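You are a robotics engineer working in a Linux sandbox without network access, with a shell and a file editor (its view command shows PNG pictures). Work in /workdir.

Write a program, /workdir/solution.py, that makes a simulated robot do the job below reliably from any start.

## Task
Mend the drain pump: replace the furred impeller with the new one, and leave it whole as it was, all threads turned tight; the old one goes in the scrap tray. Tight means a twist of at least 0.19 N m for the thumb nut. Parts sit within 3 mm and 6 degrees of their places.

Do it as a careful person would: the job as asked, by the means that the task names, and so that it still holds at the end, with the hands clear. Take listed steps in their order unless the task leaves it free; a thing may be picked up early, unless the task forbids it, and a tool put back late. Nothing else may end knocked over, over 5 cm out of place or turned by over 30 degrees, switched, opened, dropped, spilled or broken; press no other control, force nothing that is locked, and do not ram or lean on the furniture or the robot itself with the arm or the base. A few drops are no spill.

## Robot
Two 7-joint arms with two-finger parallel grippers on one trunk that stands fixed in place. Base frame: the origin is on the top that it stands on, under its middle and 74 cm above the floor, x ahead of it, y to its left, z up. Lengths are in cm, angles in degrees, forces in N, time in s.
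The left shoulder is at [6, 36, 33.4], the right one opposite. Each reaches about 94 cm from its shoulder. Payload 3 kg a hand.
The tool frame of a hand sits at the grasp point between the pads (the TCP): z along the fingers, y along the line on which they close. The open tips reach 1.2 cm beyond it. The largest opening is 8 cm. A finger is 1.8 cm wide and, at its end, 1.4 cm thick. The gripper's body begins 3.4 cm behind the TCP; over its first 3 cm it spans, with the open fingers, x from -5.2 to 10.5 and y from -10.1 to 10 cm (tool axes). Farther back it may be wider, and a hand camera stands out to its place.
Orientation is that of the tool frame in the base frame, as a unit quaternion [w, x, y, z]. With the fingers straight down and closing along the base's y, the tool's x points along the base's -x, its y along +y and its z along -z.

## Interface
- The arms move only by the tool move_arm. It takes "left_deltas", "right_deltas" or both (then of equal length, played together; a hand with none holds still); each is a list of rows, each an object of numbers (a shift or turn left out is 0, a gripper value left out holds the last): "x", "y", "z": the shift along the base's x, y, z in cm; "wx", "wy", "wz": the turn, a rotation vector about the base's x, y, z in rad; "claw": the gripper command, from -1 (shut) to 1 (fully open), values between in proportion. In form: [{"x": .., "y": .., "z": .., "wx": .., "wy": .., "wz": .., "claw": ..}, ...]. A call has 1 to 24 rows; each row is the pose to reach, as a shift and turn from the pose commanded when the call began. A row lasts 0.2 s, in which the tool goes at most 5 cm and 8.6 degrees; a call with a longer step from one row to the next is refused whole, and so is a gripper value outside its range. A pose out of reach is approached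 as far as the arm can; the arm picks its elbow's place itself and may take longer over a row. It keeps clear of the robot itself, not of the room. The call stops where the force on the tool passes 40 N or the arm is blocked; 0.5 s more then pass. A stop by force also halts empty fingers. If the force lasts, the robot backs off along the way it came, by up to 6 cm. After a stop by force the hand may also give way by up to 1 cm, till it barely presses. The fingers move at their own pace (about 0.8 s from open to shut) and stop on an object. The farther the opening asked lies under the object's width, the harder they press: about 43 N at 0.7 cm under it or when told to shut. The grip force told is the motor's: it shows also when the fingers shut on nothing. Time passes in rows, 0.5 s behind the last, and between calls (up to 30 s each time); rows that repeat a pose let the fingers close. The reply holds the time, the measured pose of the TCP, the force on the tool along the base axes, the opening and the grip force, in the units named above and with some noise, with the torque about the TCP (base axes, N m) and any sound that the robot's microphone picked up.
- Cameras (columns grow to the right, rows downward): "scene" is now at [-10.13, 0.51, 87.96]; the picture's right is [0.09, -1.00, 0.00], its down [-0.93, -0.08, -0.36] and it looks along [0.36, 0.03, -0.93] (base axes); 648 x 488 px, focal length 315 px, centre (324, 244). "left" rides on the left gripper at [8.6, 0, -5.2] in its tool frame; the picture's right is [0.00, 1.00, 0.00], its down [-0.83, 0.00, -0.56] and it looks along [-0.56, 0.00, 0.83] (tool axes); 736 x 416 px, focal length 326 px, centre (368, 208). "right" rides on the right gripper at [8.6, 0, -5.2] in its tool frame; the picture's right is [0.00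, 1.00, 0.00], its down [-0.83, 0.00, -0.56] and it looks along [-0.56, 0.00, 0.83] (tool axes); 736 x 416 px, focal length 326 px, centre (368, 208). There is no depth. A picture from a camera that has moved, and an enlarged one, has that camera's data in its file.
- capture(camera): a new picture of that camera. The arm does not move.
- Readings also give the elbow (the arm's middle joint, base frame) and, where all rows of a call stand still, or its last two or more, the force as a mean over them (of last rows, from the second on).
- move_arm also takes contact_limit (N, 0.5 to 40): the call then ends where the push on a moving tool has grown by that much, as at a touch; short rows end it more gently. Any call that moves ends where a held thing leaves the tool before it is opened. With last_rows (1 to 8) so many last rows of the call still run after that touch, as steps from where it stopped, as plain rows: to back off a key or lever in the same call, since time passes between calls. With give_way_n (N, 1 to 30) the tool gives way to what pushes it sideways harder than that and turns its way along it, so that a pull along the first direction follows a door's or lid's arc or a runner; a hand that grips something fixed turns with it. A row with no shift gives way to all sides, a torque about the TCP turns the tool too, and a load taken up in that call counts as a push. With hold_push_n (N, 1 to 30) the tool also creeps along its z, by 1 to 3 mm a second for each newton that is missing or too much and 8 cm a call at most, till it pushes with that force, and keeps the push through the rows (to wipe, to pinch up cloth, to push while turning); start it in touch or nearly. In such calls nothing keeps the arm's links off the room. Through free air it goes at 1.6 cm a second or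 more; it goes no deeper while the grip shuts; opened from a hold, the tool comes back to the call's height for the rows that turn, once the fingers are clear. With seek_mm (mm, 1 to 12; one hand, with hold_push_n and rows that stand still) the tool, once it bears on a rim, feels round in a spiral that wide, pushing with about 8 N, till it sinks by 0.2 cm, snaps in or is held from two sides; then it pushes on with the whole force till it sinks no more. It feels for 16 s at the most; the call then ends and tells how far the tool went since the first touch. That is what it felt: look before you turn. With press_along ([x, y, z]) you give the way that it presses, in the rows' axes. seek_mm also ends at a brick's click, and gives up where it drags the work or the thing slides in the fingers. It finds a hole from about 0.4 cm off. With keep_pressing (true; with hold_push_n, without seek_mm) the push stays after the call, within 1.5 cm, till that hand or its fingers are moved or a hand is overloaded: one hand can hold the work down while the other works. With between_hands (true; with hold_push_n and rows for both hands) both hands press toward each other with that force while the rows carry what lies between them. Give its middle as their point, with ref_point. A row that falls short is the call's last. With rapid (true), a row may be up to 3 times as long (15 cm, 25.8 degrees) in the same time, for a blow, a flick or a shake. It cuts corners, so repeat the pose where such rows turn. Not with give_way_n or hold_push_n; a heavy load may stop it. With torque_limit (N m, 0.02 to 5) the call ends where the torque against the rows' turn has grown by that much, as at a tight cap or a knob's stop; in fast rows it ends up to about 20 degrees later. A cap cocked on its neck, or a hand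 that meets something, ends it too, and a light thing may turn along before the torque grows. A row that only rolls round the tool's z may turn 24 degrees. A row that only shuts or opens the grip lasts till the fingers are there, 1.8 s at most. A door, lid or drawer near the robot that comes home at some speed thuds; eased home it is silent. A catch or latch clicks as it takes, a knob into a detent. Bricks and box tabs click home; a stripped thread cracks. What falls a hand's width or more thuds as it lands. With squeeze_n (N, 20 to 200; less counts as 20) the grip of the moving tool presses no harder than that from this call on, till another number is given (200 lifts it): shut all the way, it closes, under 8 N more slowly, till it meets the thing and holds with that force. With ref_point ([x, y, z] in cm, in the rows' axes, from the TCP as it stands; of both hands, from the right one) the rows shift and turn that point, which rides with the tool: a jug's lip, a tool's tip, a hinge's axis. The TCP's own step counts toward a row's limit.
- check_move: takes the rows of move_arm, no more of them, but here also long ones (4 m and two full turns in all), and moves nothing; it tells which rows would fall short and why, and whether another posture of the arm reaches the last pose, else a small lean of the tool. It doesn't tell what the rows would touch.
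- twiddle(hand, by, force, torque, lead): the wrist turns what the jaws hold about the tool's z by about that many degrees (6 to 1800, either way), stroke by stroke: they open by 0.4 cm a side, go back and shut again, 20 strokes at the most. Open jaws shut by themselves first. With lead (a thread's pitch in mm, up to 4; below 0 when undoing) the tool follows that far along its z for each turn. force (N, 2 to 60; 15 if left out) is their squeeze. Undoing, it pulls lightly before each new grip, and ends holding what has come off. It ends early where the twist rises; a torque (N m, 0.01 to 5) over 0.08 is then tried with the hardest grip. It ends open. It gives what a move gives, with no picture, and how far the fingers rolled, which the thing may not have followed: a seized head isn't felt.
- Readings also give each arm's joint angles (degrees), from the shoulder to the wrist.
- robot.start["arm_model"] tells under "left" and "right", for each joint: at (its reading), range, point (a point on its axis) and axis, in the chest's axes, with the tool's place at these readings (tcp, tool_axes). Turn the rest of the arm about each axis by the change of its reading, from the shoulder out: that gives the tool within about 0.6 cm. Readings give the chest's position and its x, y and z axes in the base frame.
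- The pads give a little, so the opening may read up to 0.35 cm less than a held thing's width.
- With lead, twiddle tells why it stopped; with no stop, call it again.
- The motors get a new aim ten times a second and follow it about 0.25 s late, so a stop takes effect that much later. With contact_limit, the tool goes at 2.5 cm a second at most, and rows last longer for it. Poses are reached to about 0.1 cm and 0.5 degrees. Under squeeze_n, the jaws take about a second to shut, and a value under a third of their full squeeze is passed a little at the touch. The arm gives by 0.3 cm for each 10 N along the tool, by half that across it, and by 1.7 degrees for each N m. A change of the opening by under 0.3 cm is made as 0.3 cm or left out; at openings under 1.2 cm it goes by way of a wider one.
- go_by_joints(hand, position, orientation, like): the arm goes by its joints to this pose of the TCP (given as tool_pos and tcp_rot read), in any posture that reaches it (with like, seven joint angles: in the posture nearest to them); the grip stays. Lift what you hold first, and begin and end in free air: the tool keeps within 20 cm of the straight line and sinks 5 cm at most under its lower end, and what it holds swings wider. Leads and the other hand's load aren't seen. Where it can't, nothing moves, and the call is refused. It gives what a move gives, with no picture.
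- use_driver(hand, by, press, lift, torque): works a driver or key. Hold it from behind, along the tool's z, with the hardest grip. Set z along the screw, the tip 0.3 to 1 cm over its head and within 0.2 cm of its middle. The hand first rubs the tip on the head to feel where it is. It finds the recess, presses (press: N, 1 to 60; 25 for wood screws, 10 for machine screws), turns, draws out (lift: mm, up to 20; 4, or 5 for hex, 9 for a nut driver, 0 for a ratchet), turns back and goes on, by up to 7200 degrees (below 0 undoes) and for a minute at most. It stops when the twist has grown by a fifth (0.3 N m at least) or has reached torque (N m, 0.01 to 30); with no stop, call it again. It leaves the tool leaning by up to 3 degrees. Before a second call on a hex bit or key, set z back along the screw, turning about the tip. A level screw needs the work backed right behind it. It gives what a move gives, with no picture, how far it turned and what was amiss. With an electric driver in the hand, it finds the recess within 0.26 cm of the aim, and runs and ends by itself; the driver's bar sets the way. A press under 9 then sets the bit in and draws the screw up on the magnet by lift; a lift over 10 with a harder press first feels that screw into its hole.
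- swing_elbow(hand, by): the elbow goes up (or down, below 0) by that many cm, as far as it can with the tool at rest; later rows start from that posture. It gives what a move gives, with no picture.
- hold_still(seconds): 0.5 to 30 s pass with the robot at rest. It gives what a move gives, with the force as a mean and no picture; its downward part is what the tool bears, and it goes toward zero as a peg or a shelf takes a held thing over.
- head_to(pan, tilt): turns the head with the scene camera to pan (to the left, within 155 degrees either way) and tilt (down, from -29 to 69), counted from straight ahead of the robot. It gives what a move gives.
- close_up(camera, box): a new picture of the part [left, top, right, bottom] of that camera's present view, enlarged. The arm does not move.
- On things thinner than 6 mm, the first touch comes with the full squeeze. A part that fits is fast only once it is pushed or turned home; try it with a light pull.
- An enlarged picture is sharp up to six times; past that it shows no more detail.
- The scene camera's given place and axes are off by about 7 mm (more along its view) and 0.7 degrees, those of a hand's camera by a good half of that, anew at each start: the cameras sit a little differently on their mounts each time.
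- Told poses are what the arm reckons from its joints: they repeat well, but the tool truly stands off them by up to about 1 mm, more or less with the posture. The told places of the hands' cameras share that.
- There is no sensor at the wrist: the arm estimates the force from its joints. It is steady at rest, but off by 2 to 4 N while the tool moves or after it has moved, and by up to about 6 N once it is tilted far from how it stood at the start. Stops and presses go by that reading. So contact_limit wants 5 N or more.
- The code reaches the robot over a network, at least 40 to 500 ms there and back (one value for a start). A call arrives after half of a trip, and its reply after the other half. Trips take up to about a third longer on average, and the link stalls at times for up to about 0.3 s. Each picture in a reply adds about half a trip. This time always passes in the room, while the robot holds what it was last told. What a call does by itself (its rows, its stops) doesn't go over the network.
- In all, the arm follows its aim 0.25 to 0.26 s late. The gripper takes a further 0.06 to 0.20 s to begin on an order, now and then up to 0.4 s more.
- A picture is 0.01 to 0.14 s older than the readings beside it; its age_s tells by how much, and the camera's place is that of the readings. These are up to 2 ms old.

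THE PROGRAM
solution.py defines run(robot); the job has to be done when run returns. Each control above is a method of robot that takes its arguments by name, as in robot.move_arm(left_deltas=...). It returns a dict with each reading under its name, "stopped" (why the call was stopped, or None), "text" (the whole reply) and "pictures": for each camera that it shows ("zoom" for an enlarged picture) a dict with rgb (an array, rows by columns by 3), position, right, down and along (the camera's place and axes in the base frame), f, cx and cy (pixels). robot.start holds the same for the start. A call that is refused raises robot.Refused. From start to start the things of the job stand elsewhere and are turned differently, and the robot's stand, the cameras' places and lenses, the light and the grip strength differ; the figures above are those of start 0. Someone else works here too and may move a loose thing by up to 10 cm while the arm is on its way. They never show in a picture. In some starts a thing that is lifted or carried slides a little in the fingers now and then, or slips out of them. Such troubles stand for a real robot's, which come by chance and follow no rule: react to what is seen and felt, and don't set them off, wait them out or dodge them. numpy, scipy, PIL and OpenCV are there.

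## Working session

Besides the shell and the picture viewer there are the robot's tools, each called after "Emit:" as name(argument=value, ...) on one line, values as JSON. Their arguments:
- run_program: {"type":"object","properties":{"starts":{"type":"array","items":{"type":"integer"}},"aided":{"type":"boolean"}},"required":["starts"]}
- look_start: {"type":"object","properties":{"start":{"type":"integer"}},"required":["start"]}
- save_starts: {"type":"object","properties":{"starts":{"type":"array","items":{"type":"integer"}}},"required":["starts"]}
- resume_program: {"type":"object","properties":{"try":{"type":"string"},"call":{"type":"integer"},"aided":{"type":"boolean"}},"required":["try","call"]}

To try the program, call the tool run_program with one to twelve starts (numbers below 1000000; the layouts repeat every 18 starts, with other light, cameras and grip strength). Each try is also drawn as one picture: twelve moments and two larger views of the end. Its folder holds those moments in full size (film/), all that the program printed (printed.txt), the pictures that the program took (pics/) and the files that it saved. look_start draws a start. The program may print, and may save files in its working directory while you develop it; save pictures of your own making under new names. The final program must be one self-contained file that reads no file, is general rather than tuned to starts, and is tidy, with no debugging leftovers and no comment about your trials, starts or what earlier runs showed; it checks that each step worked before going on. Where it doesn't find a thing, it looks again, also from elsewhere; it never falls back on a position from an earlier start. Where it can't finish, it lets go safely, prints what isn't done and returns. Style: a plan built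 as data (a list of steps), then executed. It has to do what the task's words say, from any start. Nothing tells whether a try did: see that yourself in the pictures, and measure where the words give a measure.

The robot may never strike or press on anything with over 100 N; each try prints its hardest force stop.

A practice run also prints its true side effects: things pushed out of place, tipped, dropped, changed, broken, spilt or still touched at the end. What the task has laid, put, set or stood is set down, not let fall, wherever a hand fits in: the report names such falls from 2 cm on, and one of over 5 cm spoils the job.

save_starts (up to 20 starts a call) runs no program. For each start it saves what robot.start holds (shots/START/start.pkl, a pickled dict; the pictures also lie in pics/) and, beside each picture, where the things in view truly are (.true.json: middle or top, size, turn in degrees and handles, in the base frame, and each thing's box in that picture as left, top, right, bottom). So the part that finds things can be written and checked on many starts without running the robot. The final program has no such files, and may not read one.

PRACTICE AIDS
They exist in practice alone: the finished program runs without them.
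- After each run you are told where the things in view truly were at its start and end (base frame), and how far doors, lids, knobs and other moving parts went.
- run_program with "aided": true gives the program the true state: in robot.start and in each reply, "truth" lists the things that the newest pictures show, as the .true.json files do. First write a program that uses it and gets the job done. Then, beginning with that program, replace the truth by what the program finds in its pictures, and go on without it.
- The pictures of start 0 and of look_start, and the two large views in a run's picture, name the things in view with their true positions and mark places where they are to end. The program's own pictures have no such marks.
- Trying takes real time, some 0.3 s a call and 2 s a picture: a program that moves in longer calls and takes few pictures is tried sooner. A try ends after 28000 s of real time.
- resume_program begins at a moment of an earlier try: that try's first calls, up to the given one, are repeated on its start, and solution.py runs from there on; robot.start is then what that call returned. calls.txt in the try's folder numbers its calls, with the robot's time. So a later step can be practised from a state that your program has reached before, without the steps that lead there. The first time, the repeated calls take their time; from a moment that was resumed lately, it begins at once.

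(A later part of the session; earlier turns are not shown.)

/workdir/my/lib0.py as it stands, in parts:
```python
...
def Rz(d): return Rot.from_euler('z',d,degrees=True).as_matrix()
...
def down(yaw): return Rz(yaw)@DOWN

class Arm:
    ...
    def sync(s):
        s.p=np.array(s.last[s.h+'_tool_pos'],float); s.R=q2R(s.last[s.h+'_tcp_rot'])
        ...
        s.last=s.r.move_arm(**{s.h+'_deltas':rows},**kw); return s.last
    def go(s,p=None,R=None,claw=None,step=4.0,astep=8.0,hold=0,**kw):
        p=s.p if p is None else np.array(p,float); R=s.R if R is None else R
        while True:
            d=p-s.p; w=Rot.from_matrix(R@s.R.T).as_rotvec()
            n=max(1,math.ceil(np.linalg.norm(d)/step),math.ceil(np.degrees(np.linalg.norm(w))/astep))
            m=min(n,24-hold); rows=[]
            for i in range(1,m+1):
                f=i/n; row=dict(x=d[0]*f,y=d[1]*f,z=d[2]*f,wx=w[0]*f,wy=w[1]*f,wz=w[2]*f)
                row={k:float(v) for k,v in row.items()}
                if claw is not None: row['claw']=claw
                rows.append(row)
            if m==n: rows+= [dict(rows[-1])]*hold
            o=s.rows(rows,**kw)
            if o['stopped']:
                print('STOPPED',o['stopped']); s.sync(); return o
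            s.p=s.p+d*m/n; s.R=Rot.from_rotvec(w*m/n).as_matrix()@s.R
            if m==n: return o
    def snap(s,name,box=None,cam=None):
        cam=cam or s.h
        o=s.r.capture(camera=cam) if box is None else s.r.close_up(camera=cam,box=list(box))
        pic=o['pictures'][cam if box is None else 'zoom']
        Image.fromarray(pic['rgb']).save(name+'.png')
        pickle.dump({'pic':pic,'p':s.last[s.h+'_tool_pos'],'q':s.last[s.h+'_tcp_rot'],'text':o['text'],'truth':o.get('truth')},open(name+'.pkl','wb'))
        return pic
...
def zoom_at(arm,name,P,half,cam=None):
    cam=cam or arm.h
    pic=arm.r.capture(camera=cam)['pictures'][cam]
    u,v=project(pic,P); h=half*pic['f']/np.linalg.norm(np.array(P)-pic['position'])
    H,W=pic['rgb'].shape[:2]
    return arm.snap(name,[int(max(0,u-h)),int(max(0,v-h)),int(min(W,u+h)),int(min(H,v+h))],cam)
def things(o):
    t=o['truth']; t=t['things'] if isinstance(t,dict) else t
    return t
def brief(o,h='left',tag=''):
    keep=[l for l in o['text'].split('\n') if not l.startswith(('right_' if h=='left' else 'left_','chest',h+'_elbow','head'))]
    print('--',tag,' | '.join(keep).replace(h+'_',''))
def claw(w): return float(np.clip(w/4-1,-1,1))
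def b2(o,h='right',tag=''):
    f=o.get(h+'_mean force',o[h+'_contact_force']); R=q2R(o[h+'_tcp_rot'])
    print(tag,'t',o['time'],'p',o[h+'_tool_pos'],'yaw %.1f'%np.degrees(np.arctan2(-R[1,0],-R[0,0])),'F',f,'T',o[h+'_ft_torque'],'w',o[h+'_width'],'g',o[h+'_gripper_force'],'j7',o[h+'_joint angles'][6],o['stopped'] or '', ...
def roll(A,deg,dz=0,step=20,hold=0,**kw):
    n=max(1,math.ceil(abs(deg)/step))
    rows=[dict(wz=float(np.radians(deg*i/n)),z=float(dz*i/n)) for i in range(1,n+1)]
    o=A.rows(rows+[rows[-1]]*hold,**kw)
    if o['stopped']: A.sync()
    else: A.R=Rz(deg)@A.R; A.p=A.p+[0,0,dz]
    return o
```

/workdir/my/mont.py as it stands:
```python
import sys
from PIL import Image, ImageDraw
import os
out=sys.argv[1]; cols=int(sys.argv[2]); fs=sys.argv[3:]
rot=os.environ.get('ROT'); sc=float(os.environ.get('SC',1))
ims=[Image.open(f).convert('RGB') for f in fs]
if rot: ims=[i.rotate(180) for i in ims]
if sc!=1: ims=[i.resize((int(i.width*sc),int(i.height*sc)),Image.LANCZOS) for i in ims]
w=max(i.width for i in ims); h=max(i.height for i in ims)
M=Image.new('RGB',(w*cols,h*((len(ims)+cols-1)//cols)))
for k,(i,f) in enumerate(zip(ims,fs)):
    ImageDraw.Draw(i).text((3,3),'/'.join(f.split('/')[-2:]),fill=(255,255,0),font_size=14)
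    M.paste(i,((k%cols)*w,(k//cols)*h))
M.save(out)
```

```bash
cd /workdir; cat >> my/lib0.py <<'EOF'
def yaw_of(R): return np.degrees(np.arctan2(-R[1,0],-R[0,0]))
HB=[200,230,536,416]
def views(A,name,P,yaw,half=4.0,specs=((9,0),(9,7),(14,3))):
    for i,(h,back) in enumerate(specs):
        d=Rz(yaw)@np.array([1.,0,0])
        A.go(np.array(P)+[0,0,h]+d*(3-back),down(yaw))
        A.snap(f'{name}{i}'); 
        try: zoom_at(A,f'{name}{i}z',P,half)
        except Exception as e: print('zoom',e)
EOF
cat my/lib0.py > solution.py; cat >> solution.py <<'EOF'

def run(robot):
    A=Arm(robot,'right')
    def put(x,y,z,w,name):
        A.go([x,y,A.p[2]],down(90)); A.go([x,y,z+0.6]); 
        b2(A.go([x,y,z-0.3],step=0.3,contact_limit=5),tag='put '+name)
        A.snap('put_'+name,HB)
        A.go(claw=claw(w),squeeze_n=200); A.go([x,y,8]); A.snap('lay_'+name); A.go([x,y,18])
    put(20,-16,1.45,4,'nutA')
    A.go([26,-2.6,18],down(0),claw=claw(3.2)); roll(A,-30)
    A.go([26,-2.6,12.6],step=2,hold=1)
    for k in range(12):
        A.go(claw=-1)
        roll(A,270,0.075,step=23)
        if k>=6:
            z=A.p[2]
            o=A.go(A.p+[0,0,0.25],hold=2); b2(o,tag='pull %d'%k)
            if o['right_tool_pos'][2]>z+0.15: break
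            A.go(A.p-[0,0,0.25])
        A.go(claw=claw(3.2))
        roll(A,-270,step=23)
    b2(A.go(A.p+[0,0,3],step=1,hold=2,contact_limit=8),tag='up')
    roll(A,-150)
    put(26,-16,1.45,4,'nutB')
    A.go(claw=1)
    views(A,'plate',[26,2,11.5],90,5)
    A.go([26,2,16],down(90),claw=claw(6.5)); A.go([26,2,12.2],step=2); A.snap('plate_open')
    b2(A.go(claw=-1,hold=2),tag='plate grip'); A.snap('plate_grip')
    b2(A.go([26,2,17],step=0.5,hold=2,contact_limit=15),tag='plate up'); A.snap('plate_held')
    put(34,-19,1.5,6.5,'plate')
    A.go(claw=1)
    views(A,'hous',[26,2,11],90,5)
    A.go([26,2,16],down(90),claw=claw(4)); A.go([26,2,12.3],step=2)
    b2(A.go(claw=-1,hold=2),tag='hous grip'); A.snap('hous_grip')
    for k in range(6): b2(A.go(A.p+[0,0,0.2],hold=2),tag='hous up')
    b2(A.go([26,2,19],step=0.5,hold=2,contact_limit=15),tag='hous up'); A.snap('hous_held')
    put(26,-25,5.3,4,'hous')
    A.go(claw=1)
    views(A,'imp',[26,2,9],90,3,((7,0),(6,7),(12,3)))
    views(A,'impb',[26,2,9],0,3,((7,0),(6,7)))
EOF
```

```text
(no output)
```

Emit:
resume_program(try="007_start1", call=105, aided=true)

```text
start 1: the program ran to its end; ended at 297 s after 130 calls; force stops 21, the hardest at 98 N; side effects: none; picture: runs/008_start1/film.png
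truly, at the start (base frame, cm): new impeller middle [19.0, 18.6, 1.3], turned -126.0 degrees; pump housing middle [24.4, 2.0, 9.9], turned -90.0 degrees; clamp plate middle [26.0, 2.0, 11.6], turned -90.0 degrees; thumb nut middle [26.0, 6.6, 11.8], turned -90.0 degrees; thumb nut middle [26.0, -2.6, 11.8], turned -90.0 degrees; scrap tray top [36.2, 20.7, 0.4], turned -129.0 degrees; drain pump leaflet middle [58.0, 2.8, 13.3], turned -97.0 degrees
truly, at the end (base frame, cm): new impeller middle [19.0, 18.6, 1.3], turned -126.0 degrees; pump housing middle [24.4, 2.0, 9.9], turned -90.0 degrees; clamp plate middle [26.0, 2.0, 11.6], turned -90.0 degrees; thumb nut middle [20.4, -14.5, 0.7], turned 38.0 degrees; thumb nut middle [26.0, -2.6, 11.8], turned -94.0 degrees; scrap tray top [36.2, 20.7, 0.4], turned -129.0 degrees; scrap tray middle [36.2, 20.7, 1.5], turned -129.0 degrees; drain pump leaflet middle [58.0, 2.8, 13.3], turned -97.0 degrees
e commanded pose now lies on the row's line, as far along as the tool got  []
STOPPED stopped in row 2 (right hand): the force on the tool passed its limit at 53 N (the readings are from after the stop); the commanded pose is now the measured one
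STOPPED stopped in row 2 (right hand): the force on the tool passed its limit at 85 N (the readings are from after the stop); the commanded pose is now the measured one
STOPPED stopped in row 2 (right hand): the force on the tool changed by as much as was asked; the commanded pose now lies on the row's line, as far along as the tool got
put plate t 250.7 p [26.03, 0.25, 11.92] yaw 89.8 F [-1.7, 1.7, 2.8] T [-0.17, -0.06, -0.15] w 4.35 g 41.3 j7 -76.0 stopped in row 2 (right hand): the force on the tool changed by as much as was asked; the commanded pose now lies on the row's line, as far along as the tool got  []
STOPPED stopped in row 4 (right hand): the force on the tool passed its limit at 53 N (the readings are from after the stop); the commanded pose is now the measured one
STOPPED stopped in row 2 (right hand): the force on the tool passed its limit at 98 N (the readings are from after the stop); the commanded pose is now the measured one
hous grip t 266.4 p [25.99, 2.05, 13.67] yaw 90.0 F [0.4, 0.67, 0.88] T [-0.03, 0.06, -0.04] w 2.41 g 41.1 j7 -73.0   []
hous up t 267.8 p [25.98, 2.04, 13.69] yaw 90.0 F [0.67, 0.73, -2.07] T [-0.04, 0.06, -0.05] w 2.41 g 41.1 j7 -73.0   []
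hous up t 269.0 p [25.98, 2.04, 13.69] yaw 90.0 F [1.69, 1.8, -9.24] T [-0.04, 0.04, -0.03] w 2.41 g 41.0 j7 -73.0   []
hous up t 270.2 p [25.98, 2.04, 13.69] yaw 90.0 F [2.7, 2.85, -15.71] T [-0.01, 0.05, -0.04] w 2.41 g 40.8 j7 -73.0   []
hous up t 271.4 p [25.98, 2.04, 13.69] yaw 90.0 F [4.15, 4.2, -21.76] T [0.03, 0.04, -0.04] w 2.41 g 41.0 j7 -73.0   []
hous up t 272.6 p [25.97, 2.03, 13.7] yaw 90.0 F [5.53, 5.64, -27.71] T [0.05, 0.01, -0.01] w 2.41 g 40.7 j7 -73.0   []
hous up t 273.8 p [25.96, 2.03, 13.77] yaw 90.0 F [6.53, 5.79, -31.78] T [0.09, 0.02, -0.05] w 2.41 g 41.1 j7 -72.9   []
STOPPED stopped in row 3 (right hand): the held thing left the tool; the commanded pose is now the measured one
hous up t 274.7 p [25.97, 2.05, 15.89] yaw 90.0 F [0.0, -0.2, -1.5] T [0.15, -0.08, -0.14] w 0.0 g 31.7 j7 -71.5 stopped in row 3 (right hand): the held thing left the tool; the commanded pose is now the measured one  []
put hous t 279.5 p [26.27, -20.08, 12.79] yaw 90.0 F [1.4, -0.4, 1.9] T [0.2, 0.1, 0.03] w 0.0 g 32.1 j7 -101.9   []
```

```bash
cd /workdir; ls runs; cat runs/008*/printed.txt | cut -c1-220 | head -12
```

```text
002_start1
003_start1
004_start1
005_start1
006_start1
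007_start1
008_start1
STOPPED stopped in row 4 (right hand): the force on the tool changed by as much as was asked; the commanded pose now lies on the row's line, as far along as the tool got
put nutA t 170.5 p [20.39, -14.58, 1.43] yaw 93.9 F [-1.6, 0.6, 0.6] T [0.08, -0.03, -0.02] w 2.38 g 23.5 j7 -92.4 stopped in row 4 (right hand): the force on the tool changed by as much as was asked; the commanded pose 
STOPPED stopped in row 10 (right hand): the force on the tool passed its limit at 53 N (the readings are from after the stop); the commanded pose is now the measured one
STOPPED stopped in row 3 (right hand): the force on the tool passed its limit at 48 N (the readings are from after the stop); the commanded pose is now the measured one
pull 6 t 220.3 p [25.94, -9.49, 8.74] yaw 154.5 F [-0.34, 0.35, 0.31] T [0.11, 0.01, -0.09] w 0.0 g 0.0 j7 -153.4   []
up t 222.5 p [25.95, -9.45, 11.75] yaw 154.5 F [-0.9, -2.02, -1.99] T [0.36, -0.01, 0.01] w 0.0 g 0.0 j7 -149.1   []
STOPPED stopped in row 4 (right hand): the force on the tool changed by as much as was asked; the commanded pose now lies on the row's line, as far along as the tool got
put nutB t 230.4 p [26.0, -15.99, 1.26] yaw 90.0 F [1.0, -1.0, 3.6] T [0.24, 0.1, 0.0] w 0.0 g 0.0 j7 -109.2 stopped in row 4 (right hand): the force on the tool changed by as much as was asked; the commanded pose now li
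STOPPED stopped in row 1 (right hand): the force on the tool passed its limit at 40 N (the readings are from after the stop); the commanded pose is now the measured one
plate grip t 246.0 p [25.97, 2.0, 12.17] yaw 90.2 F [-1.54, 0.3, 1.82] T [0.09, -0.06, 0.07] w 4.35 g 40.8 j7 -73.2   []
STOPPED stopped in row 3 (right hand): the force on the tool changed by as much as was asked; the commanded pose now lies on the row's line, as far along as the tool got
plate up t 247.5 p [25.97, 2.0, 12.17] yaw 90.1 F [-0.8, 0.7, 1.7] T [-0.02, -0.06, 0.14] w 4.35 g 41.0 j7 -73.3 stopped in row 3 (right hand): the force on the tool changed by as much as was asked; the commanded pose no
```

View /workdir/runs/008_start1/film.png

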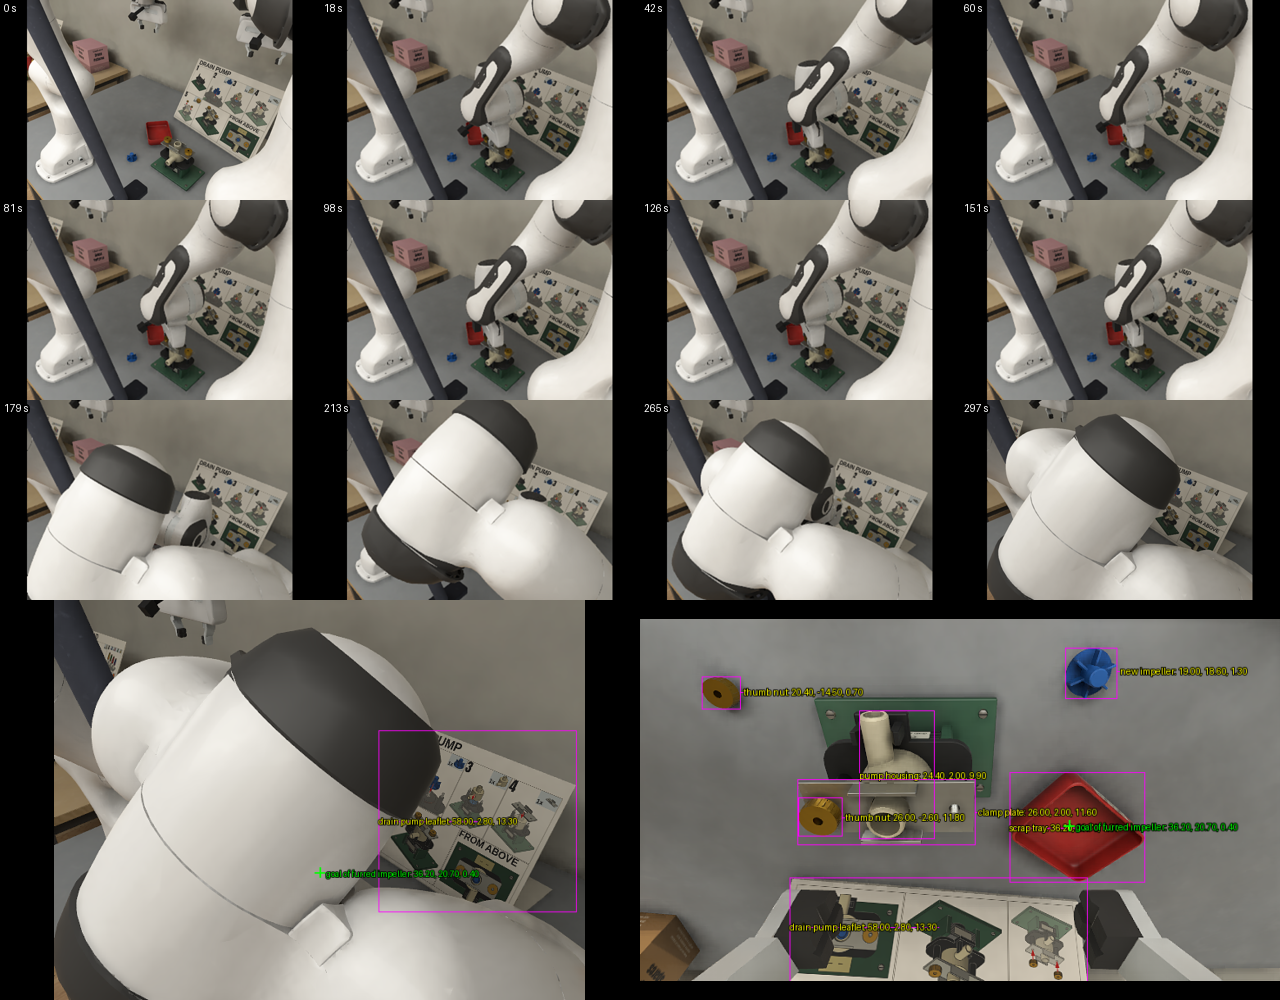

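```bash
cd /workdir; cat my/lib0.py > solution.py; cat >> solution.py <<'EOF'

def line(p0,R0,p,R,n):
    d=np.array(p)-p0; w=Rot.from_matrix(R@R0.T).as_rotvec()
    return [dict(zip(['x','y','z','wx','wy','wz'],map(float,np.r_[d,w]*i/n))) for i in range(1,n+1)]
def run(robot):
    L=Arm(robot,'left'); A=Arm(robot,'right')
    L.go([35,55,45])
    A.go([33,-5,36]); o=A.go([30,-5,22],down(90)); brief(o,'right')
    def chk(*pts,R=None):
        rows=[]
        for p in pts: rows+=line(A.p,A.R,p,R if R is not None else A.R,1)
        o=robot.check_move(right_deltas=rows); print(pts,{k:v for k,v in o.items() if k not in('pictures','truth')})
    chk([20,-16,22],[20,-16,1.5])
    chk([26,-16,22],[26,-16,1.5])
    chk([30,-16,22],[30,-16,1.5])
    chk([49,34,22],[49,34,3])
    chk([47,31,22],[47,31,3])
    chk([19.6,28.1,22],[19.6,28.1,2])
    chk([19.6,28.1,22],[19.6,28.1,2],R=down(45))
    chk([19.6,28.1,22],[19.6,28.1,2],R=down(150))
    chk([9.5,-6.1,22],[9.5,-6.1,12.6])
    chk([4.7,-9.8,22],[4.7,-9.8,2])
    chk([4.7,-9.8,22],[4.7,-9.8,2],R=down(135))
    o=robot.check_move(right_deltas=[dict(wz=float(np.radians(a))) for a in range(15,361,15)]); print(o['text'])
    o=robot.check_move(right_deltas=[dict(wz=float(np.radians(-a))) for a in range(15,361,15)]); print(o['text'])
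    o=A.go([20,-16,22]); brief(o,'right')
    o=A.go([20,-16,4]); brief(o,'right')
    o=A.go(A.p+[0,0,1]); brief(o,'right')
    o=A.go(A.p+[0,0,15]); brief(o,'right')
EOF
```

```text
(no output)
```

Emit:
run_program(starts=[1])

```text
start 1: the program ran to its end; ended at 14 s after 20 calls; force stops 0; side effects: none; picture: runs/009_start1/film.png
truly, at the start (base frame, cm): new impeller middle [19.0, 18.6, 1.3], turned -126.0 degrees; pump housing middle [24.4, 2.0, 9.9], turned -90.0 degrees; clamp plate middle [26.0, 2.0, 11.6], turned -90.0 degrees; thumb nut middle [26.0, 6.6, 11.8], turned -90.0 degrees; thumb nut middle [26.0, -2.6, 11.8], turned -90.0 degrees; scrap tray top [36.2, 20.7, 0.4], turned -129.0 degrees; drain pump leaflet middle [58.0, 2.8, 13.3], turned -97.0 degrees
truly, at the end (base frame, cm): new impeller middle [19.0, 18.6, 1.3], turned -126.0 degrees; pump housing middle [24.4, 2.0, 9.9], turned -90.0 degrees; clamp plate middle [26.0, 2.0, 11.6], turned -90.0 degrees; thumb nut middle [26.0, 6.6, 11.8], turned -90.0 degrees; thumb nut middle [26.0, -2.6, 11.8], turned -90.0 degrees; scrap tray top [36.2, 20.7, 0.4], turned -129.0 degrees
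 row 2 (row 2: the arm would meet the other arm; short by 16.9 cm and 0.0 degrees; another posture of the arm reaches the last pose)', 'right hand would fall short': 'row 2 (row 2: the arm would meet the other arm; short by 16.9 cm and 0.0 degrees; another posture of the arm reaches the last pose)'}
([9.5, -6.1, 22], [9.5, -6.1, 12.6]) {'stopped': None, 'text': 'every row is in reach', 'every row is in reach': ''}
([4.7, -9.8, 22], [4.7, -9.8, 2]) {'stopped': None, 'text': 'every row is in reach', 'every row is in reach': ''}
([4.7, -9.8, 22], [4.7, -9.8, 2]) {'stopped': None, 'text': 'every row is in reach', 'every row is in reach': ''}
right hand would fall short: row 16, 17, 18, 19, 20, 21, 22, 23, 24 (row 16: joint 2, 7 at its end (1 is at the shoulder); short by 0.1 cm and 15.0 degrees; another posture of the arm reaches the last pose)
right hand would fall short: row 14, 15, 16, 17, 18, 19, 20, 21, 22, 23, 24 (row 14: the arm would meet the robot's body; short by 0.0 cm and 5.0 degrees; another posture of the arm reaches the last pose)
--  time: 11.1 | tool_pos: [19.96, -16.0, 21.98] | tcp_rot: [0.0, 0.707, -0.707, 0.0] | contact_force: [-0.4, -0.5, -0.2] | ft_torque: [0.11, -0.02, 0.01] | width: 7.99 | gripper_force: 0.1 | joint angles: [3.8, -85.1, 61.6, 173.7, 61.3, 88.1, -80.7] | right joints allow a turn about the tool's z of: [200.0, -120.0]
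--  time: 11.9 | tool_pos: [20.05, -15.88, 19.62] | tcp_rot: [0.001, 0.707, -0.707, 0.0] | contact_force: [-2.9, 0.1, 0.8] | ft_torque: [0.09, -0.36, 0.12] | width: 7.99 | gripper_force: 0.0 | joint angles: [-1.7, -98.7, 72.6, 173.9, 73.6, 100.6, -85.8] | right hand out of reach, approached as far as the arm can: row 1 (row 1: joint 2, 4 at its end (1 is at the shoulder); short by 1.3 cm and 0.0 degrees) | right joints allow a turn about the tool's z of: [200.0, -120.0]
--  time: 12.7 | tool_pos: [20.04, -15.88, 20.62] | tcp_rot: [0.0, 0.707, -0.707, -0.001] | contact_force: [-1.6, 1.5, -2.6] | ft_torque: [-0.11, -0.23, -0.02] | width: 7.99 | gripper_force: 0.0 | joint angles: [-2.1, -97.4, 69.7, 173.3, 70.7, 99.8, -85.8] | right joints allow a turn about the tool's z of: [200.0, -120.0]
--  time: 14.1 | tool_pos: [20.07, -15.92, 35.63] | tcp_rot: [-0.001, -0.707, 0.708, -0.001] | contact_force: [0.5, 0.2, -1.2] | ft_torque: [-0.03, -0.05, 0.01] | width: 7.99 | gripper_force: 0.1 | joint angles: [-4.5, -82.8, 39.4, 158.4, 39.5, 99.7, -80.7] | right joints allow a turn about the tool's z of: [210.0, -230.0]
```

```bash
cd /workdir; cat runs/009*/printed.txt | cut -c1-700 | head -14
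```

```text
--  time: 6.8 | tool_pos: [29.99, -5.0, 21.99] | tcp_rot: [0.002, 0.709, -0.705, 0.002] | contact_force: [0.0, -1.1, 1.7] | ft_torque: [0.2, -0.06, 0.11] | width: 7.99 | gripper_force: 0.1 | joint angles: [47.1, -16.6, 5.4, 155.1, 2.1, 41.7, -39.5] | right joints allow a turn about the tool's z of: [200.0, -180.0]
([20, -16, 22], [20, -16, 1.5]) {'stopped': None, 'text': 'right hand would fall short: row 2 (row 2: joint 2, 4 at its end (1 is at the shoulder); short by 18.2 cm and 0.0 degrees; another posture of the arm reaches the last pose)', 'right hand would fall short': 'row 2 (row 2: joint 2, 4 at its end (1 is at the shoulder); short by 18.2 cm and 0.0 degrees; another posture of the arm reaches the last pose)'}
([26, -16, 22], [26, -16, 1.5]) {'stopped': None, 'text': 'every row is in reach', 'every row is in reach': ''}
([30, -16, 22], [30, -16, 1.5]) {'stopped': None, 'text': 'every row is in reach', 'every row is in reach': ''}
([49, 34, 22], [49, 34, 3]) {'stopped': None, 'text': 'right hand would fall short: row 1, 2 (row 1: the arm is stretched; short by 2.0 cm and 0.0 degrees; no clear posture reaches the last pose from here; it does with the tool turned by [21.0, -21.0, 0.0] degrees about the base axes)', 'right hand would fall short': 'row 1, 2 (row 1: the arm is stretched; short by 2.0 cm and 0.0 degrees; no clear posture reaches the last pose from here; it does with the tool turned by [21.0, -21.0, 0.0] degrees about the base axes)'}
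([47, 31, 22], [47, 31, 3]) {'stopped': None, 'text': 'every row is in reach', 'every row is in reach': ''}
([19.6, 28.1, 22], [19.6, 28.1, 2]) {'stopped': None, 'text': 'right hand would fall short: row 1, 2 (row 1: the arm would meet the other arm; short by 6.7 cm and 0.0 degrees; no clear posture reaches the last pose from here; it does with the tool turned by [21.0, 21.0, 0.0] degrees about the base axes)', 'right hand would fall short': 'row 1, 2 (row 1: the arm would meet the other arm; short by 6.7 cm and 0.0 degrees; no clear posture reaches the last pose from here; it does with the tool turned by [21.0, 21.0, 0.0] degrees about the base axes)'}
([19.6, 28.1, 22], [19.6, 28.1, 2]) {'stopped': None, 'text': 'right hand would fall short: row 1, 2 (row 1: the arm would meet the other arm; short by 9.3 cm and 12.0 degrees; no clear posture reaches the last pose from here)', 'right hand would fall short': 'row 1, 2 (row 1: the arm would meet the other arm; short by 9.3 cm and 12.0 degrees; no clear posture reaches the last pose from here)'}
([19.6, 28.1, 22], [19.6, 28.1, 2]) {'stopped': None, 'text': 'right hand would fall short: row 2 (row 2: the arm would meet the other arm; short by 16.9 cm and 0.0 degrees; another posture of the arm reaches the last pose)', 'right hand would fall short': 'row 2 (row 2: the arm would meet the other arm; short by 16.9 cm and 0.0 degrees; another posture of the arm reaches the last pose)'}
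([9.5, -6.1, 22], [9.5, -6.1, 12.6]) {'stopped': None, 'text': 'every row is in reach', 'every row is in reach': ''}
([4.7, -9.8, 22], [4.7, -9.8, 2]) {'stopped': None, 'text': 'every row is in reach', 'every row is in reach': ''}
([4.7, -9.8, 22], [4.7, -9.8, 2]) {'stopped': None, 'text': 'every row is in reach', 'every row is in reach': ''}
right hand would fall short: row 16, 17, 18, 19, 20, 21, 22, 23, 24 (row 16: joint 2, 7 at its end (1 is at the shoulder); short by 0.1 cm and 15.0 degrees; another posture of the arm reaches the last pose)
right hand would fall short: row 14, 15, 16, 17, 18, 19, 20, 21, 22, 23, 24 (row 14: the arm would meet the robot's body; short by 0.0 cm and 5.0 degrees; another posture of the arm reaches the last pose)
```

```bash
cd /workdir; python3 - <<'EOF'
s=open('my/lib0.py').read()
s=s.replace("""            if o['stopped']:
                print('STOPPED',o['stopped']); s.sync(); return o
""","""            if 'out of reach' in o['text']: raise RuntimeError(o['text'])
            if o['stopped']:
                s.sync()
                if 'contact_limit' in kw and 'changed by' in o['stopped']: return o
                raise RuntimeError(o['stopped'])
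""")
s=s.replace("step=4.0,astep=8.0","step=3.0,astep=8.0")
s=s.replace("""    if o['stopped']: A.sync()
""","""    if 'out of reach' in o['text']: raise RuntimeError(o['text'])
    if o['stopped']: A.sync()
""")
s=s.replace("o['stopped'] or '',o.get('sound',''),[l for l in o['text'].split('\\n') if 'hear' in l or 'sound' in l or 'micro' in l])","(o['stopped'] or '')[24:80],[l for l in o['text'].split('\\n') if not l.startswith(('left','right','time','chest','stop','head'))] or '')")
open('my/lib0.py','w').write(s)
EOF
cat my/lib0.py > solution.py; cat >> solution.py <<'EOF'

def run(robot):
    A=Arm(robot,'right')
    def put(x,y,z,w,name):
        A.go([x,y,A.p[2]],down(90)); A.go([x,y,z+1.0]); 
        b2(A.go([x,y,z-0.3],step=0.3,contact_limit=5),tag='put '+name)
        A.snap('put_'+name,HB)
        A.go(claw=claw(w),squeeze_n=200); A.go([x,y,8]); A.snap('lay_'+name); A.go([x,y,18])
    put(32,-13,1.45,4,'nutA')
    A.go([26,-2.6,18],down(90),claw=claw(3.2)); roll(A,-120)
    A.go([26,-2.6,12.6],step=1,hold=1)
    for k in range(12):
        A.go(claw=-1)
        roll(A,270,0.075,step=23)
        if k>=7:
            z=A.p[2]
            o=A.go(A.p+[0,0,0.25],hold=2); b2(o,tag='pull %d'%k)
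            if o['right_tool_pos'][2]>z+0.15: break
            A.go(A.p-[0,0,0.25])
        A.go(claw=claw(3.2))
        roll(A,-270,step=23)
    b2(A.go(A.p+[0,0,3],step=1,hold=2,contact_limit=8),tag='up')
    roll(A,-150)
    put(38,-13,1.45,4,'nutB')
    A.go(claw=1)
    views(A,'plate',[26,2,11.5],90,5)
    A.go([26,2,16],down(90),claw=claw(6.5)); A.go([26,2,12.5],step=1); A.snap('plate_open')
    b2(A.go(claw=-1,hold=2),tag='plate grip'); A.snap('plate_grip')
    b2(A.go([26,2,17],step=0.5,hold=2,contact_limit=15),tag='plate up'); A.snap('plate_held')
    assert A.p[2]>16
    put(38,-23,1.8,6.5,'plate')
    A.go(claw=1)
    views(A,'hous',[26,2,11],90,5)
    A.go([26,2,16],down(90),claw=claw(4)); A.go([26,2,12.3],step=1)
    b2(A.go(claw=-1,hold=2),tag='hous grip'); A.snap('hous_grip')
    for k in range(6): b2(A.go(A.p+[0,0,0.2],hold=2),tag='hous up')
    b2(A.go([26,2,19.5],step=0.5,hold=2,contact_limit=15),tag='hous up'); A.snap('hous_held')
    assert A.p[2]>19
    put(43,-32,5.3,4,'hous')
    A.go(claw=1)
    views(A,'imp',[26,2,9],90,3,((7,0),(6,7),(12,3)))
    views(A,'impb',[26,2,9],0,3,((7,0),(6,7)))
EOF
```

```text
(no output)
```

Emit:
resume_program(try="007_start1", call=105, aided=true)

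```text
start 1: the program ran to its end; ended at 344 s after 140 calls; force stops 0; side effects: none; picture: runs/010_start1/film.png
truly, at the start (base frame, cm): new impeller middle [19.0, 18.6, 1.3], turned -126.0 degrees; pump housing middle [24.4, 2.0, 9.9], turned -90.0 degrees; clamp plate middle [26.0, 2.0, 11.6], turned -90.0 degrees; thumb nut middle [26.0, 6.6, 11.8], turned -90.0 degrees; thumb nut middle [26.0, -2.6, 11.8], turned -90.0 degrees; scrap tray top [36.2, 20.7, 0.4], turned -129.0 degrees; drain pump leaflet middle [58.0, 2.8, 13.3], turned -97.0 degrees
truly, at the end (base frame, cm): new impeller middle [19.0, 18.6, 1.3], turned -126.0 degrees; pump housing middle [41.4, -32.0, 2.9], turned -90.0 degrees; clamp plate middle [38.0, -22.9, 0.9], turned -90.0 degrees; thumb nut middle [32.1, -12.9, 0.7], turned 35.0 degrees; thumb nut middle [38.0, -13.0, 0.7], turned 30.0 degrees; furred impeller middle [26.0, 2.0, 9.0], turned -90.0 degrees; scrap tray top [36.2, 20.7, 0.4], turned -129.0 degrees; scrap tray middle [36.2, 20.7, 1.5], turned -129.0 degrees; drain pump leaflet middle [58.0, 2.8, 13.3], turned -97.0 degrees
put nutA t 170.3 p [32.1, -12.97, 1.41] yaw 90.4 F [0.2, -0.7, 1.3] T [0.18, 0.13, 0.0] w 2.38 g 23.7 j7 -9.5 hand): the force on the tool changed by as much as was a 
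pull 7 t 244.0 p [26.02, -2.59, 13.31] yaw -119.7 F [2.34, 0.85, -5.54] T [0.48, -0.19, -0.07] w 2.35 g 41.0 j7 -184.6  
pull 8 t 254.0 p [25.97, -2.59, 13.54] yaw -120.1 F [-1.02, -1.27, -0.21] T [0.2, -0.06, 0.03] w 2.35 g 41.1 j7 -184.7  
up t 256.2 p [25.91, -2.61, 16.63] yaw -120.1 F [-0.37, -1.48, -2.17] T [0.18, -0.07, -0.14] w 2.35 g 40.8 j7 -189.9  
put nutB t 263.5 p [37.99, -13.03, 1.61] yaw 89.8 F [0.0, 0.9, 2.0] T [0.06, -0.05, -0.01] w 2.35 g 40.4 j7 -15.6 hand): the force on the tool changed by as much as was a 
plate grip t 280.8 p [25.96, 1.97, 12.46] yaw 90.0 F [0.11, -0.52, 2.29] T [0.04, -0.02, -0.01] w 4.32 g 41.0 j7 -46.4  
plate up t 283.9 p [25.95, 1.97, 16.96] yaw 90.0 F [-1.38, -2.03, -0.49] T [0.38, -0.14, -0.08] w 4.32 g 41.1 j7 -42.9  
put plate t 290.3 p [37.99, -23.06, 1.74] yaw 90.0 F [0.0, 0.1, -1.9] T [0.13, -0.06, -0.09] w 4.32 g 41.3 j7 -29.2 hand): the force on the tool changed by as much as was a 
hous grip t 307.8 p [26.01, 2.05, 12.27] yaw 90.0 F [0.12, -0.27, 0.57] T [0.06, 0.05, -0.11] w 2.45 g 41.1 j7 -46.2  
hous up t 309.3 p [26.02, 2.04, 12.45] yaw 90.0 F [0.03, -0.43, -0.64] T [0.11, 0.04, -0.21] w 2.45 g 41.5 j7 -45.7  
hous up t 310.5 p [26.03, 2.05, 12.67] yaw 90.0 F [0.28, -0.13, -1.03] T [0.13, 0.04, -0.18] w 2.45 g 40.6 j7 -45.1  
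hous up t 311.7 p [26.02, 2.06, 12.89] yaw 90.0 F [0.81, -0.73, -1.36] T [0.18, 0.08, -0.14] w 2.45 g 41.3 j7 -44.3  
hous up t 312.9 p [26.02, 2.06, 13.08] yaw 90.0 F [-0.04, -0.44, -1.15] T [0.24, -0.03, -0.09] w 2.45 g 41.0 j7 -43.7  
hous up t 314.1 p [26.05, 2.04, 13.28] yaw 90.0 F [-0.02, -0.9, -1.69] T [0.23, 0.0, -0.07] w 2.45 g 41.4 j7 -43.1  
hous up t 315.2 p [26.03, 2.03, 13.47] yaw 90.0 F [-0.55, -1.04, -1.96] T [0.23, -0.08, -0.1] w 2.45 g 41.0 j7 -42.4  
hous up t 318.8 p [25.99, 2.03, 19.5] yaw 90.0 F [0.96, -0.42, -1.48] T [0.21, 0.19, -0.01] w 2.45 g 41.1 j7 -46.1  
put hous t 325.6 p [43.01, -31.9, 5.26] yaw 90.0 F [-2.0, -0.8, 0.7] T [0.13, -0.18, 0.05] w 2.48 g 41.5 j7 -65.5 hand): the force on the tool changed by as much as was a
```

```bash
cd /workdir; d=runs/010_start1; SC=0.8 python3 my/mont.py my/v.png 3 $d/put_nutA.png $d/lay_nutB.png $d/plate0z.png $d/plate1z.png $d/plate_open.png $d/plate_held.png $d/lay_plate.png $d/hous0z.png $d/hous1z.png $d/hous_grip.png $d/hous_held.png $d/lay_hous.png $d/imp0z.png $d/imp1z.png $d/impb1z.png; tail -3 $d/calls.txt
```

```text
243 344.0 s capture
244 344.3 s capture
245 344.4 s close_up
```

View /workdir/my/v.png

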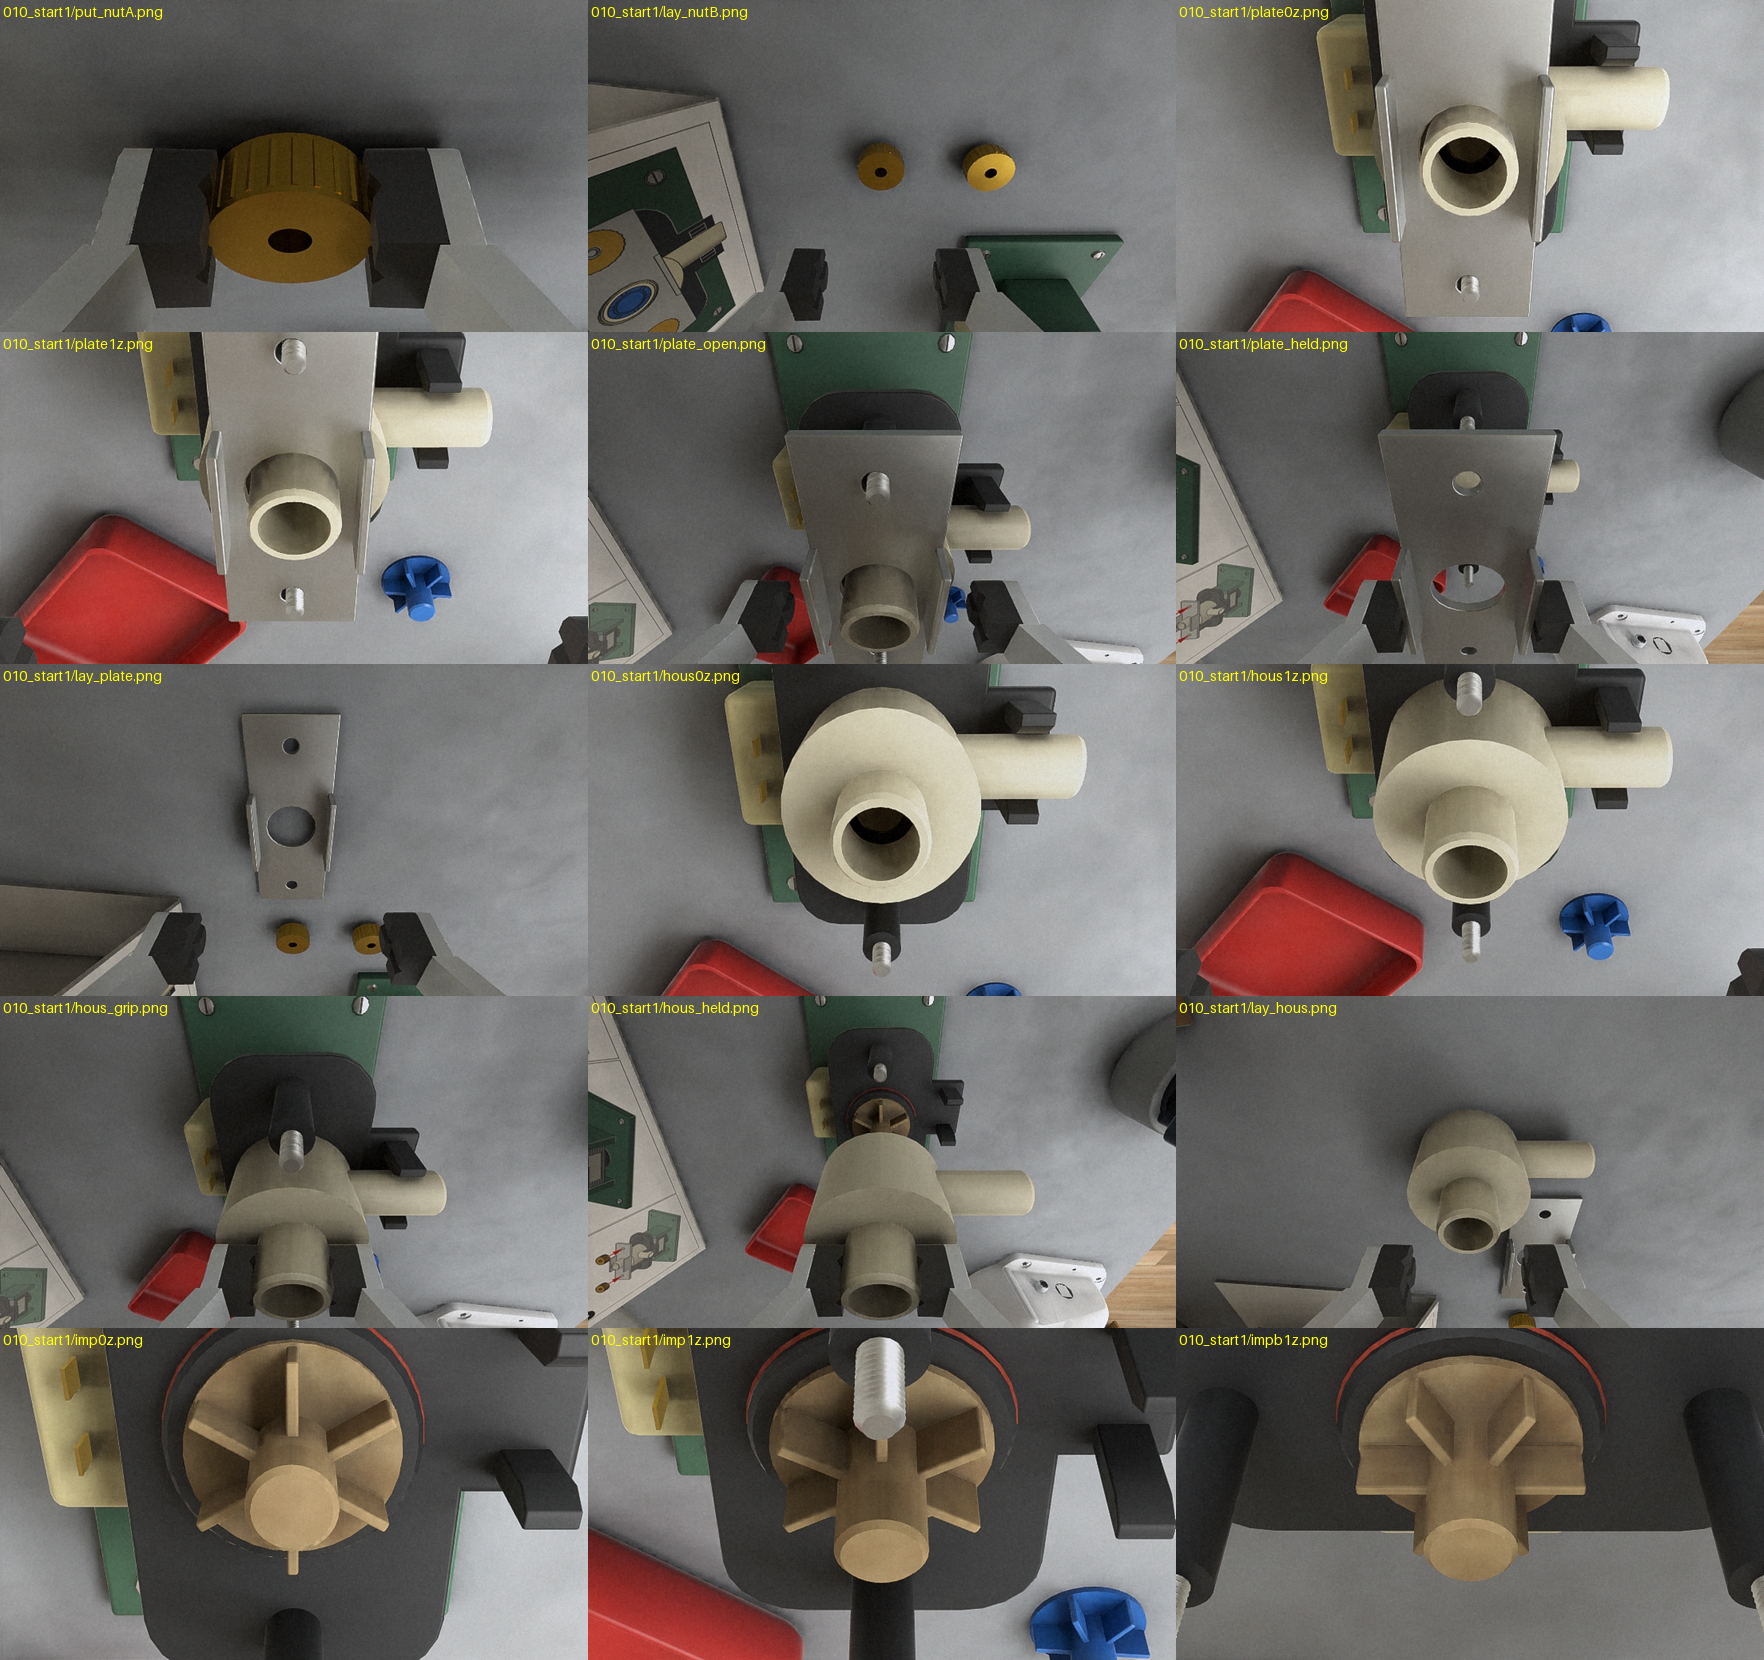

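```bash
cd /workdir; cat my/lib0.py > solution.py; cat >> solution.py <<'EOF'

def run(robot):
    A=Arm(robot,'right')
    A.go([26,2,15],down(90),claw=claw(2.4))
    b2(A.go([26,2,11],step=1)); b2(A.go([26,2,9],step=0.2,contact_limit=5),tag='vanes')
    A.go([26,2,A.p[2]+0.2],hold=1); zg=A.p[2]
    b2(A.go(claw=-1,hold=2),tag='grip old'); A.snap('old_grip',HB)
    for k in range(6): b2(A.go(A.p+[0,0,0.25],hold=2),tag='old up')
    A.go([26,2,17],step=0.5,contact_limit=30); A.snap('old_held',HB)
    A.go([36.2,20.7,17],down(90)); A.go([36.2,20.7,5]); b2(A.go([36.2,20.7,2],step=0.3,contact_limit=5),tag='tray')
    A.snap('tray'); A.go(claw=claw(3)); A.go([36.2,20.7,18]); A.snap('tray2')
    views(A,'shaft',[26,2,8.5],90,2.5,((8,0),(7,7)))
    views(A,'shaftb',[26,2,8.5],0,2.5,((8,0),(7,7)))
    A.go([19,18.6,20],down(60)); views(A,'new',[19,18.6,1.3],60,2.5,((8,0),))
    A.go([19,18.6,10],down(90))
    A.go([19,18.9,zg-7.7+1.5]);A.go([19,18.9,zg-7.7],step=0.5,hold=1); A.snap('new_open',HB)
    b2(A.go(claw=-1,hold=2),tag='grip new'); A.snap('new_grip',HB); A.snap('x')
    A.go([19,18.9,6]); A.snap('new_held',HB); print(things(robot.capture(camera='right')))
    A.go([19,18.9,zg-7.7],step=0.5); A.go(claw=claw(3));A.go([19,18.9,8]);
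    t=things(robot.capture(camera='right')); p=[x for x in t if x['name']=='new impeller'][0]['centre']; print(p)
    A.go([p[0],p[1],zg-7.7],step=1,hold=1); A.go(claw=-1,hold=2)
    A.go([19,18.6,17]); A.go([26,2,17]); A.go([26,2,zg+2.5],hold=2); A.snap('new_over'); A.snap('new_overz',HB)
    b2(A.go([26,2,zg-0.3],step=0.2,contact_limit=8),tag='insert'); A.snap('new_in',HB)
    print([x for x in things(robot.capture(camera='right')) if 'imp' in x['name']])
    for k in range(4): b2(A.go(A.p-[0,0,0.2],hold=2),tag='push')
    print([x for x in things(robot.capture(camera='right')) if 'imp' in x['name']])
EOF
```

```text
(no output)
```

Emit:
resume_program(try="010_start1", call=245, aided=true)

```text
start 1: the program crashed; ended at 386 s after 38 calls; force stops 0; side effects: none; picture: runs/011_start1/film.png
truly, at the start (base frame, cm): new impeller middle [19.0, 18.6, 1.3], turned -126.0 degrees; pump housing middle [24.4, 2.0, 9.9], turned -90.0 degrees; clamp plate middle [26.0, 2.0, 11.6], turned -90.0 degrees; thumb nut middle [26.0, 6.6, 11.8], turned -90.0 degrees; thumb nut middle [26.0, -2.6, 11.8], turned -90.0 degrees; scrap tray top [36.2, 20.7, 0.4], turned -129.0 degrees; drain pump leaflet middle [58.0, 2.8, 13.3], turned -97.0 degrees
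truly, at the end (base frame, cm): new impeller middle [19.0, 18.6, 1.3], turned -126.0 degrees; thumb nut middle [32.0, -13.0, 0.7], turned 32.0 degrees; furred impeller middle [36.2, 20.6, 1.7], turned -90.0 degrees; scrap tray top [36.2, 20.7, 0.4], turned -129.0 degrees; scrap tray middle [36.2, 20.7, 1.5], turned -129.0 degrees; drain pump leaflet middle [58.0, 2.8, 13.3], turned -97.0 degrees
as much as was a 
grip old t 352.8 p [26.02, 2.05, 10.35] yaw 90.0 F [-0.18, -0.74, -1.46] T [0.23, -0.11, -0.04] w 1.39 g 40.6 j7 -50.6  
old up t 354.3 p [26.02, 2.05, 10.35] yaw 90.0 F [1.44, 1.66, -8.82] T [0.28, -0.14, -0.03] w 1.39 g 40.8 j7 -50.6  
old up t 355.5 p [25.98, 2.01, 10.41] yaw 89.8 F [2.04, 3.11, -16.84] T [0.31, -0.19, -0.09] w 1.39 g 41.0 j7 -50.2  
old up t 356.6 p [26.0, 2.0, 10.65] yaw 90.0 F [3.29, 5.76, -20.69] T [0.38, -0.14, -0.11] w 1.39 g 41.1 j7 -49.6  
old up t 357.8 p [26.0, 1.99, 11.01] yaw 89.8 F [2.96, 3.86, -18.12] T [0.39, -0.1, -0.12] w 1.39 g 40.9 j7 -48.7  
old up t 359.0 p [25.97, 2.0, 11.6] yaw 90.0 F [0.1, -0.46, -4.11] T [0.2, 0.03, -0.09] w 1.39 g 40.5 j7 -47.1  
old up t 360.2 p [25.99, 1.98, 11.81] yaw 90.0 F [0.13, -0.76, -1.2] T [0.14, 0.02, -0.11] w 1.39 g 40.5 j7 -46.4  
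tray t 369.6 p [36.27, 20.75, 3.01] yaw 90.0 F [-0.4, 0.3, 1.2] T [0.07, -0.13, 0.06] w 1.39 g 40.9 j7 -55.8 hand): the force on the tool changed by as much as was a 
Traceback (most recent call last):
  File "solution.py", line 99, in run
    A.go([19,18.6,20],down(60)); views(A,'new',[19,18.6,1.3],60,2.5,((8,0),))
    ~~~~^^^^^^^^^^^^^^^^^^^^^^^
  File "solution.py", line 36, in go
    if 'out of reach' in o['text']: raise RuntimeError(o['text'])
                                    ^^^^^^^^^^^^^^^^^^^^^^^^^^^^^
RuntimeError: time: 385.6
left_tool_pos: [34.94, 54.96, 44.97]
left_tcp_rot: [0.001, 0.001, 1.0, 0.001]
left_contact_force: [0.7, -0.8, -0.8]
left_ft_torque: [0.04, 0.04, 0.01]
left_width: 7.99
left_gripper_force: 0.2
left_joint angles: [-17.3, -39.9, -11.8, 137.2, -7.6, 82.1, -25.4]
left_elbow: [-7.88, 33.39, 62.82]
right_tool_pos: [19.2, 16.99, 19.56]
right_tcp_rot: [-0.001, -0.457, 0.889, -0.004]
right_contact_force: [0.0, -2.2, -0.1]
right_ft_torque: [0.23, -0.12, -0.05]
right_width: 2.99
right_gripper_force: 0.1
right_joint angles: [-39.1, -26.0, 113.3, 125.2, 32.0, 49.1, -0.4]
right_elbow: [-2.2, -19.51, 60.39]
right hand out of reach, approached as far as the arm can: row 8 (row 8: the arm would meet the other arm; short by 1.6 cm and 6.0 degrees)
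right joints allow a turn about the tool's z of: [0.0, -220.0]
chest position: [-0.01, -0.01, 33.4]
chest axes: [[1.0, 0.0, 0.0], [0.0, 1.0, 0.0], [0.0, 0.0, 1.0]]
```

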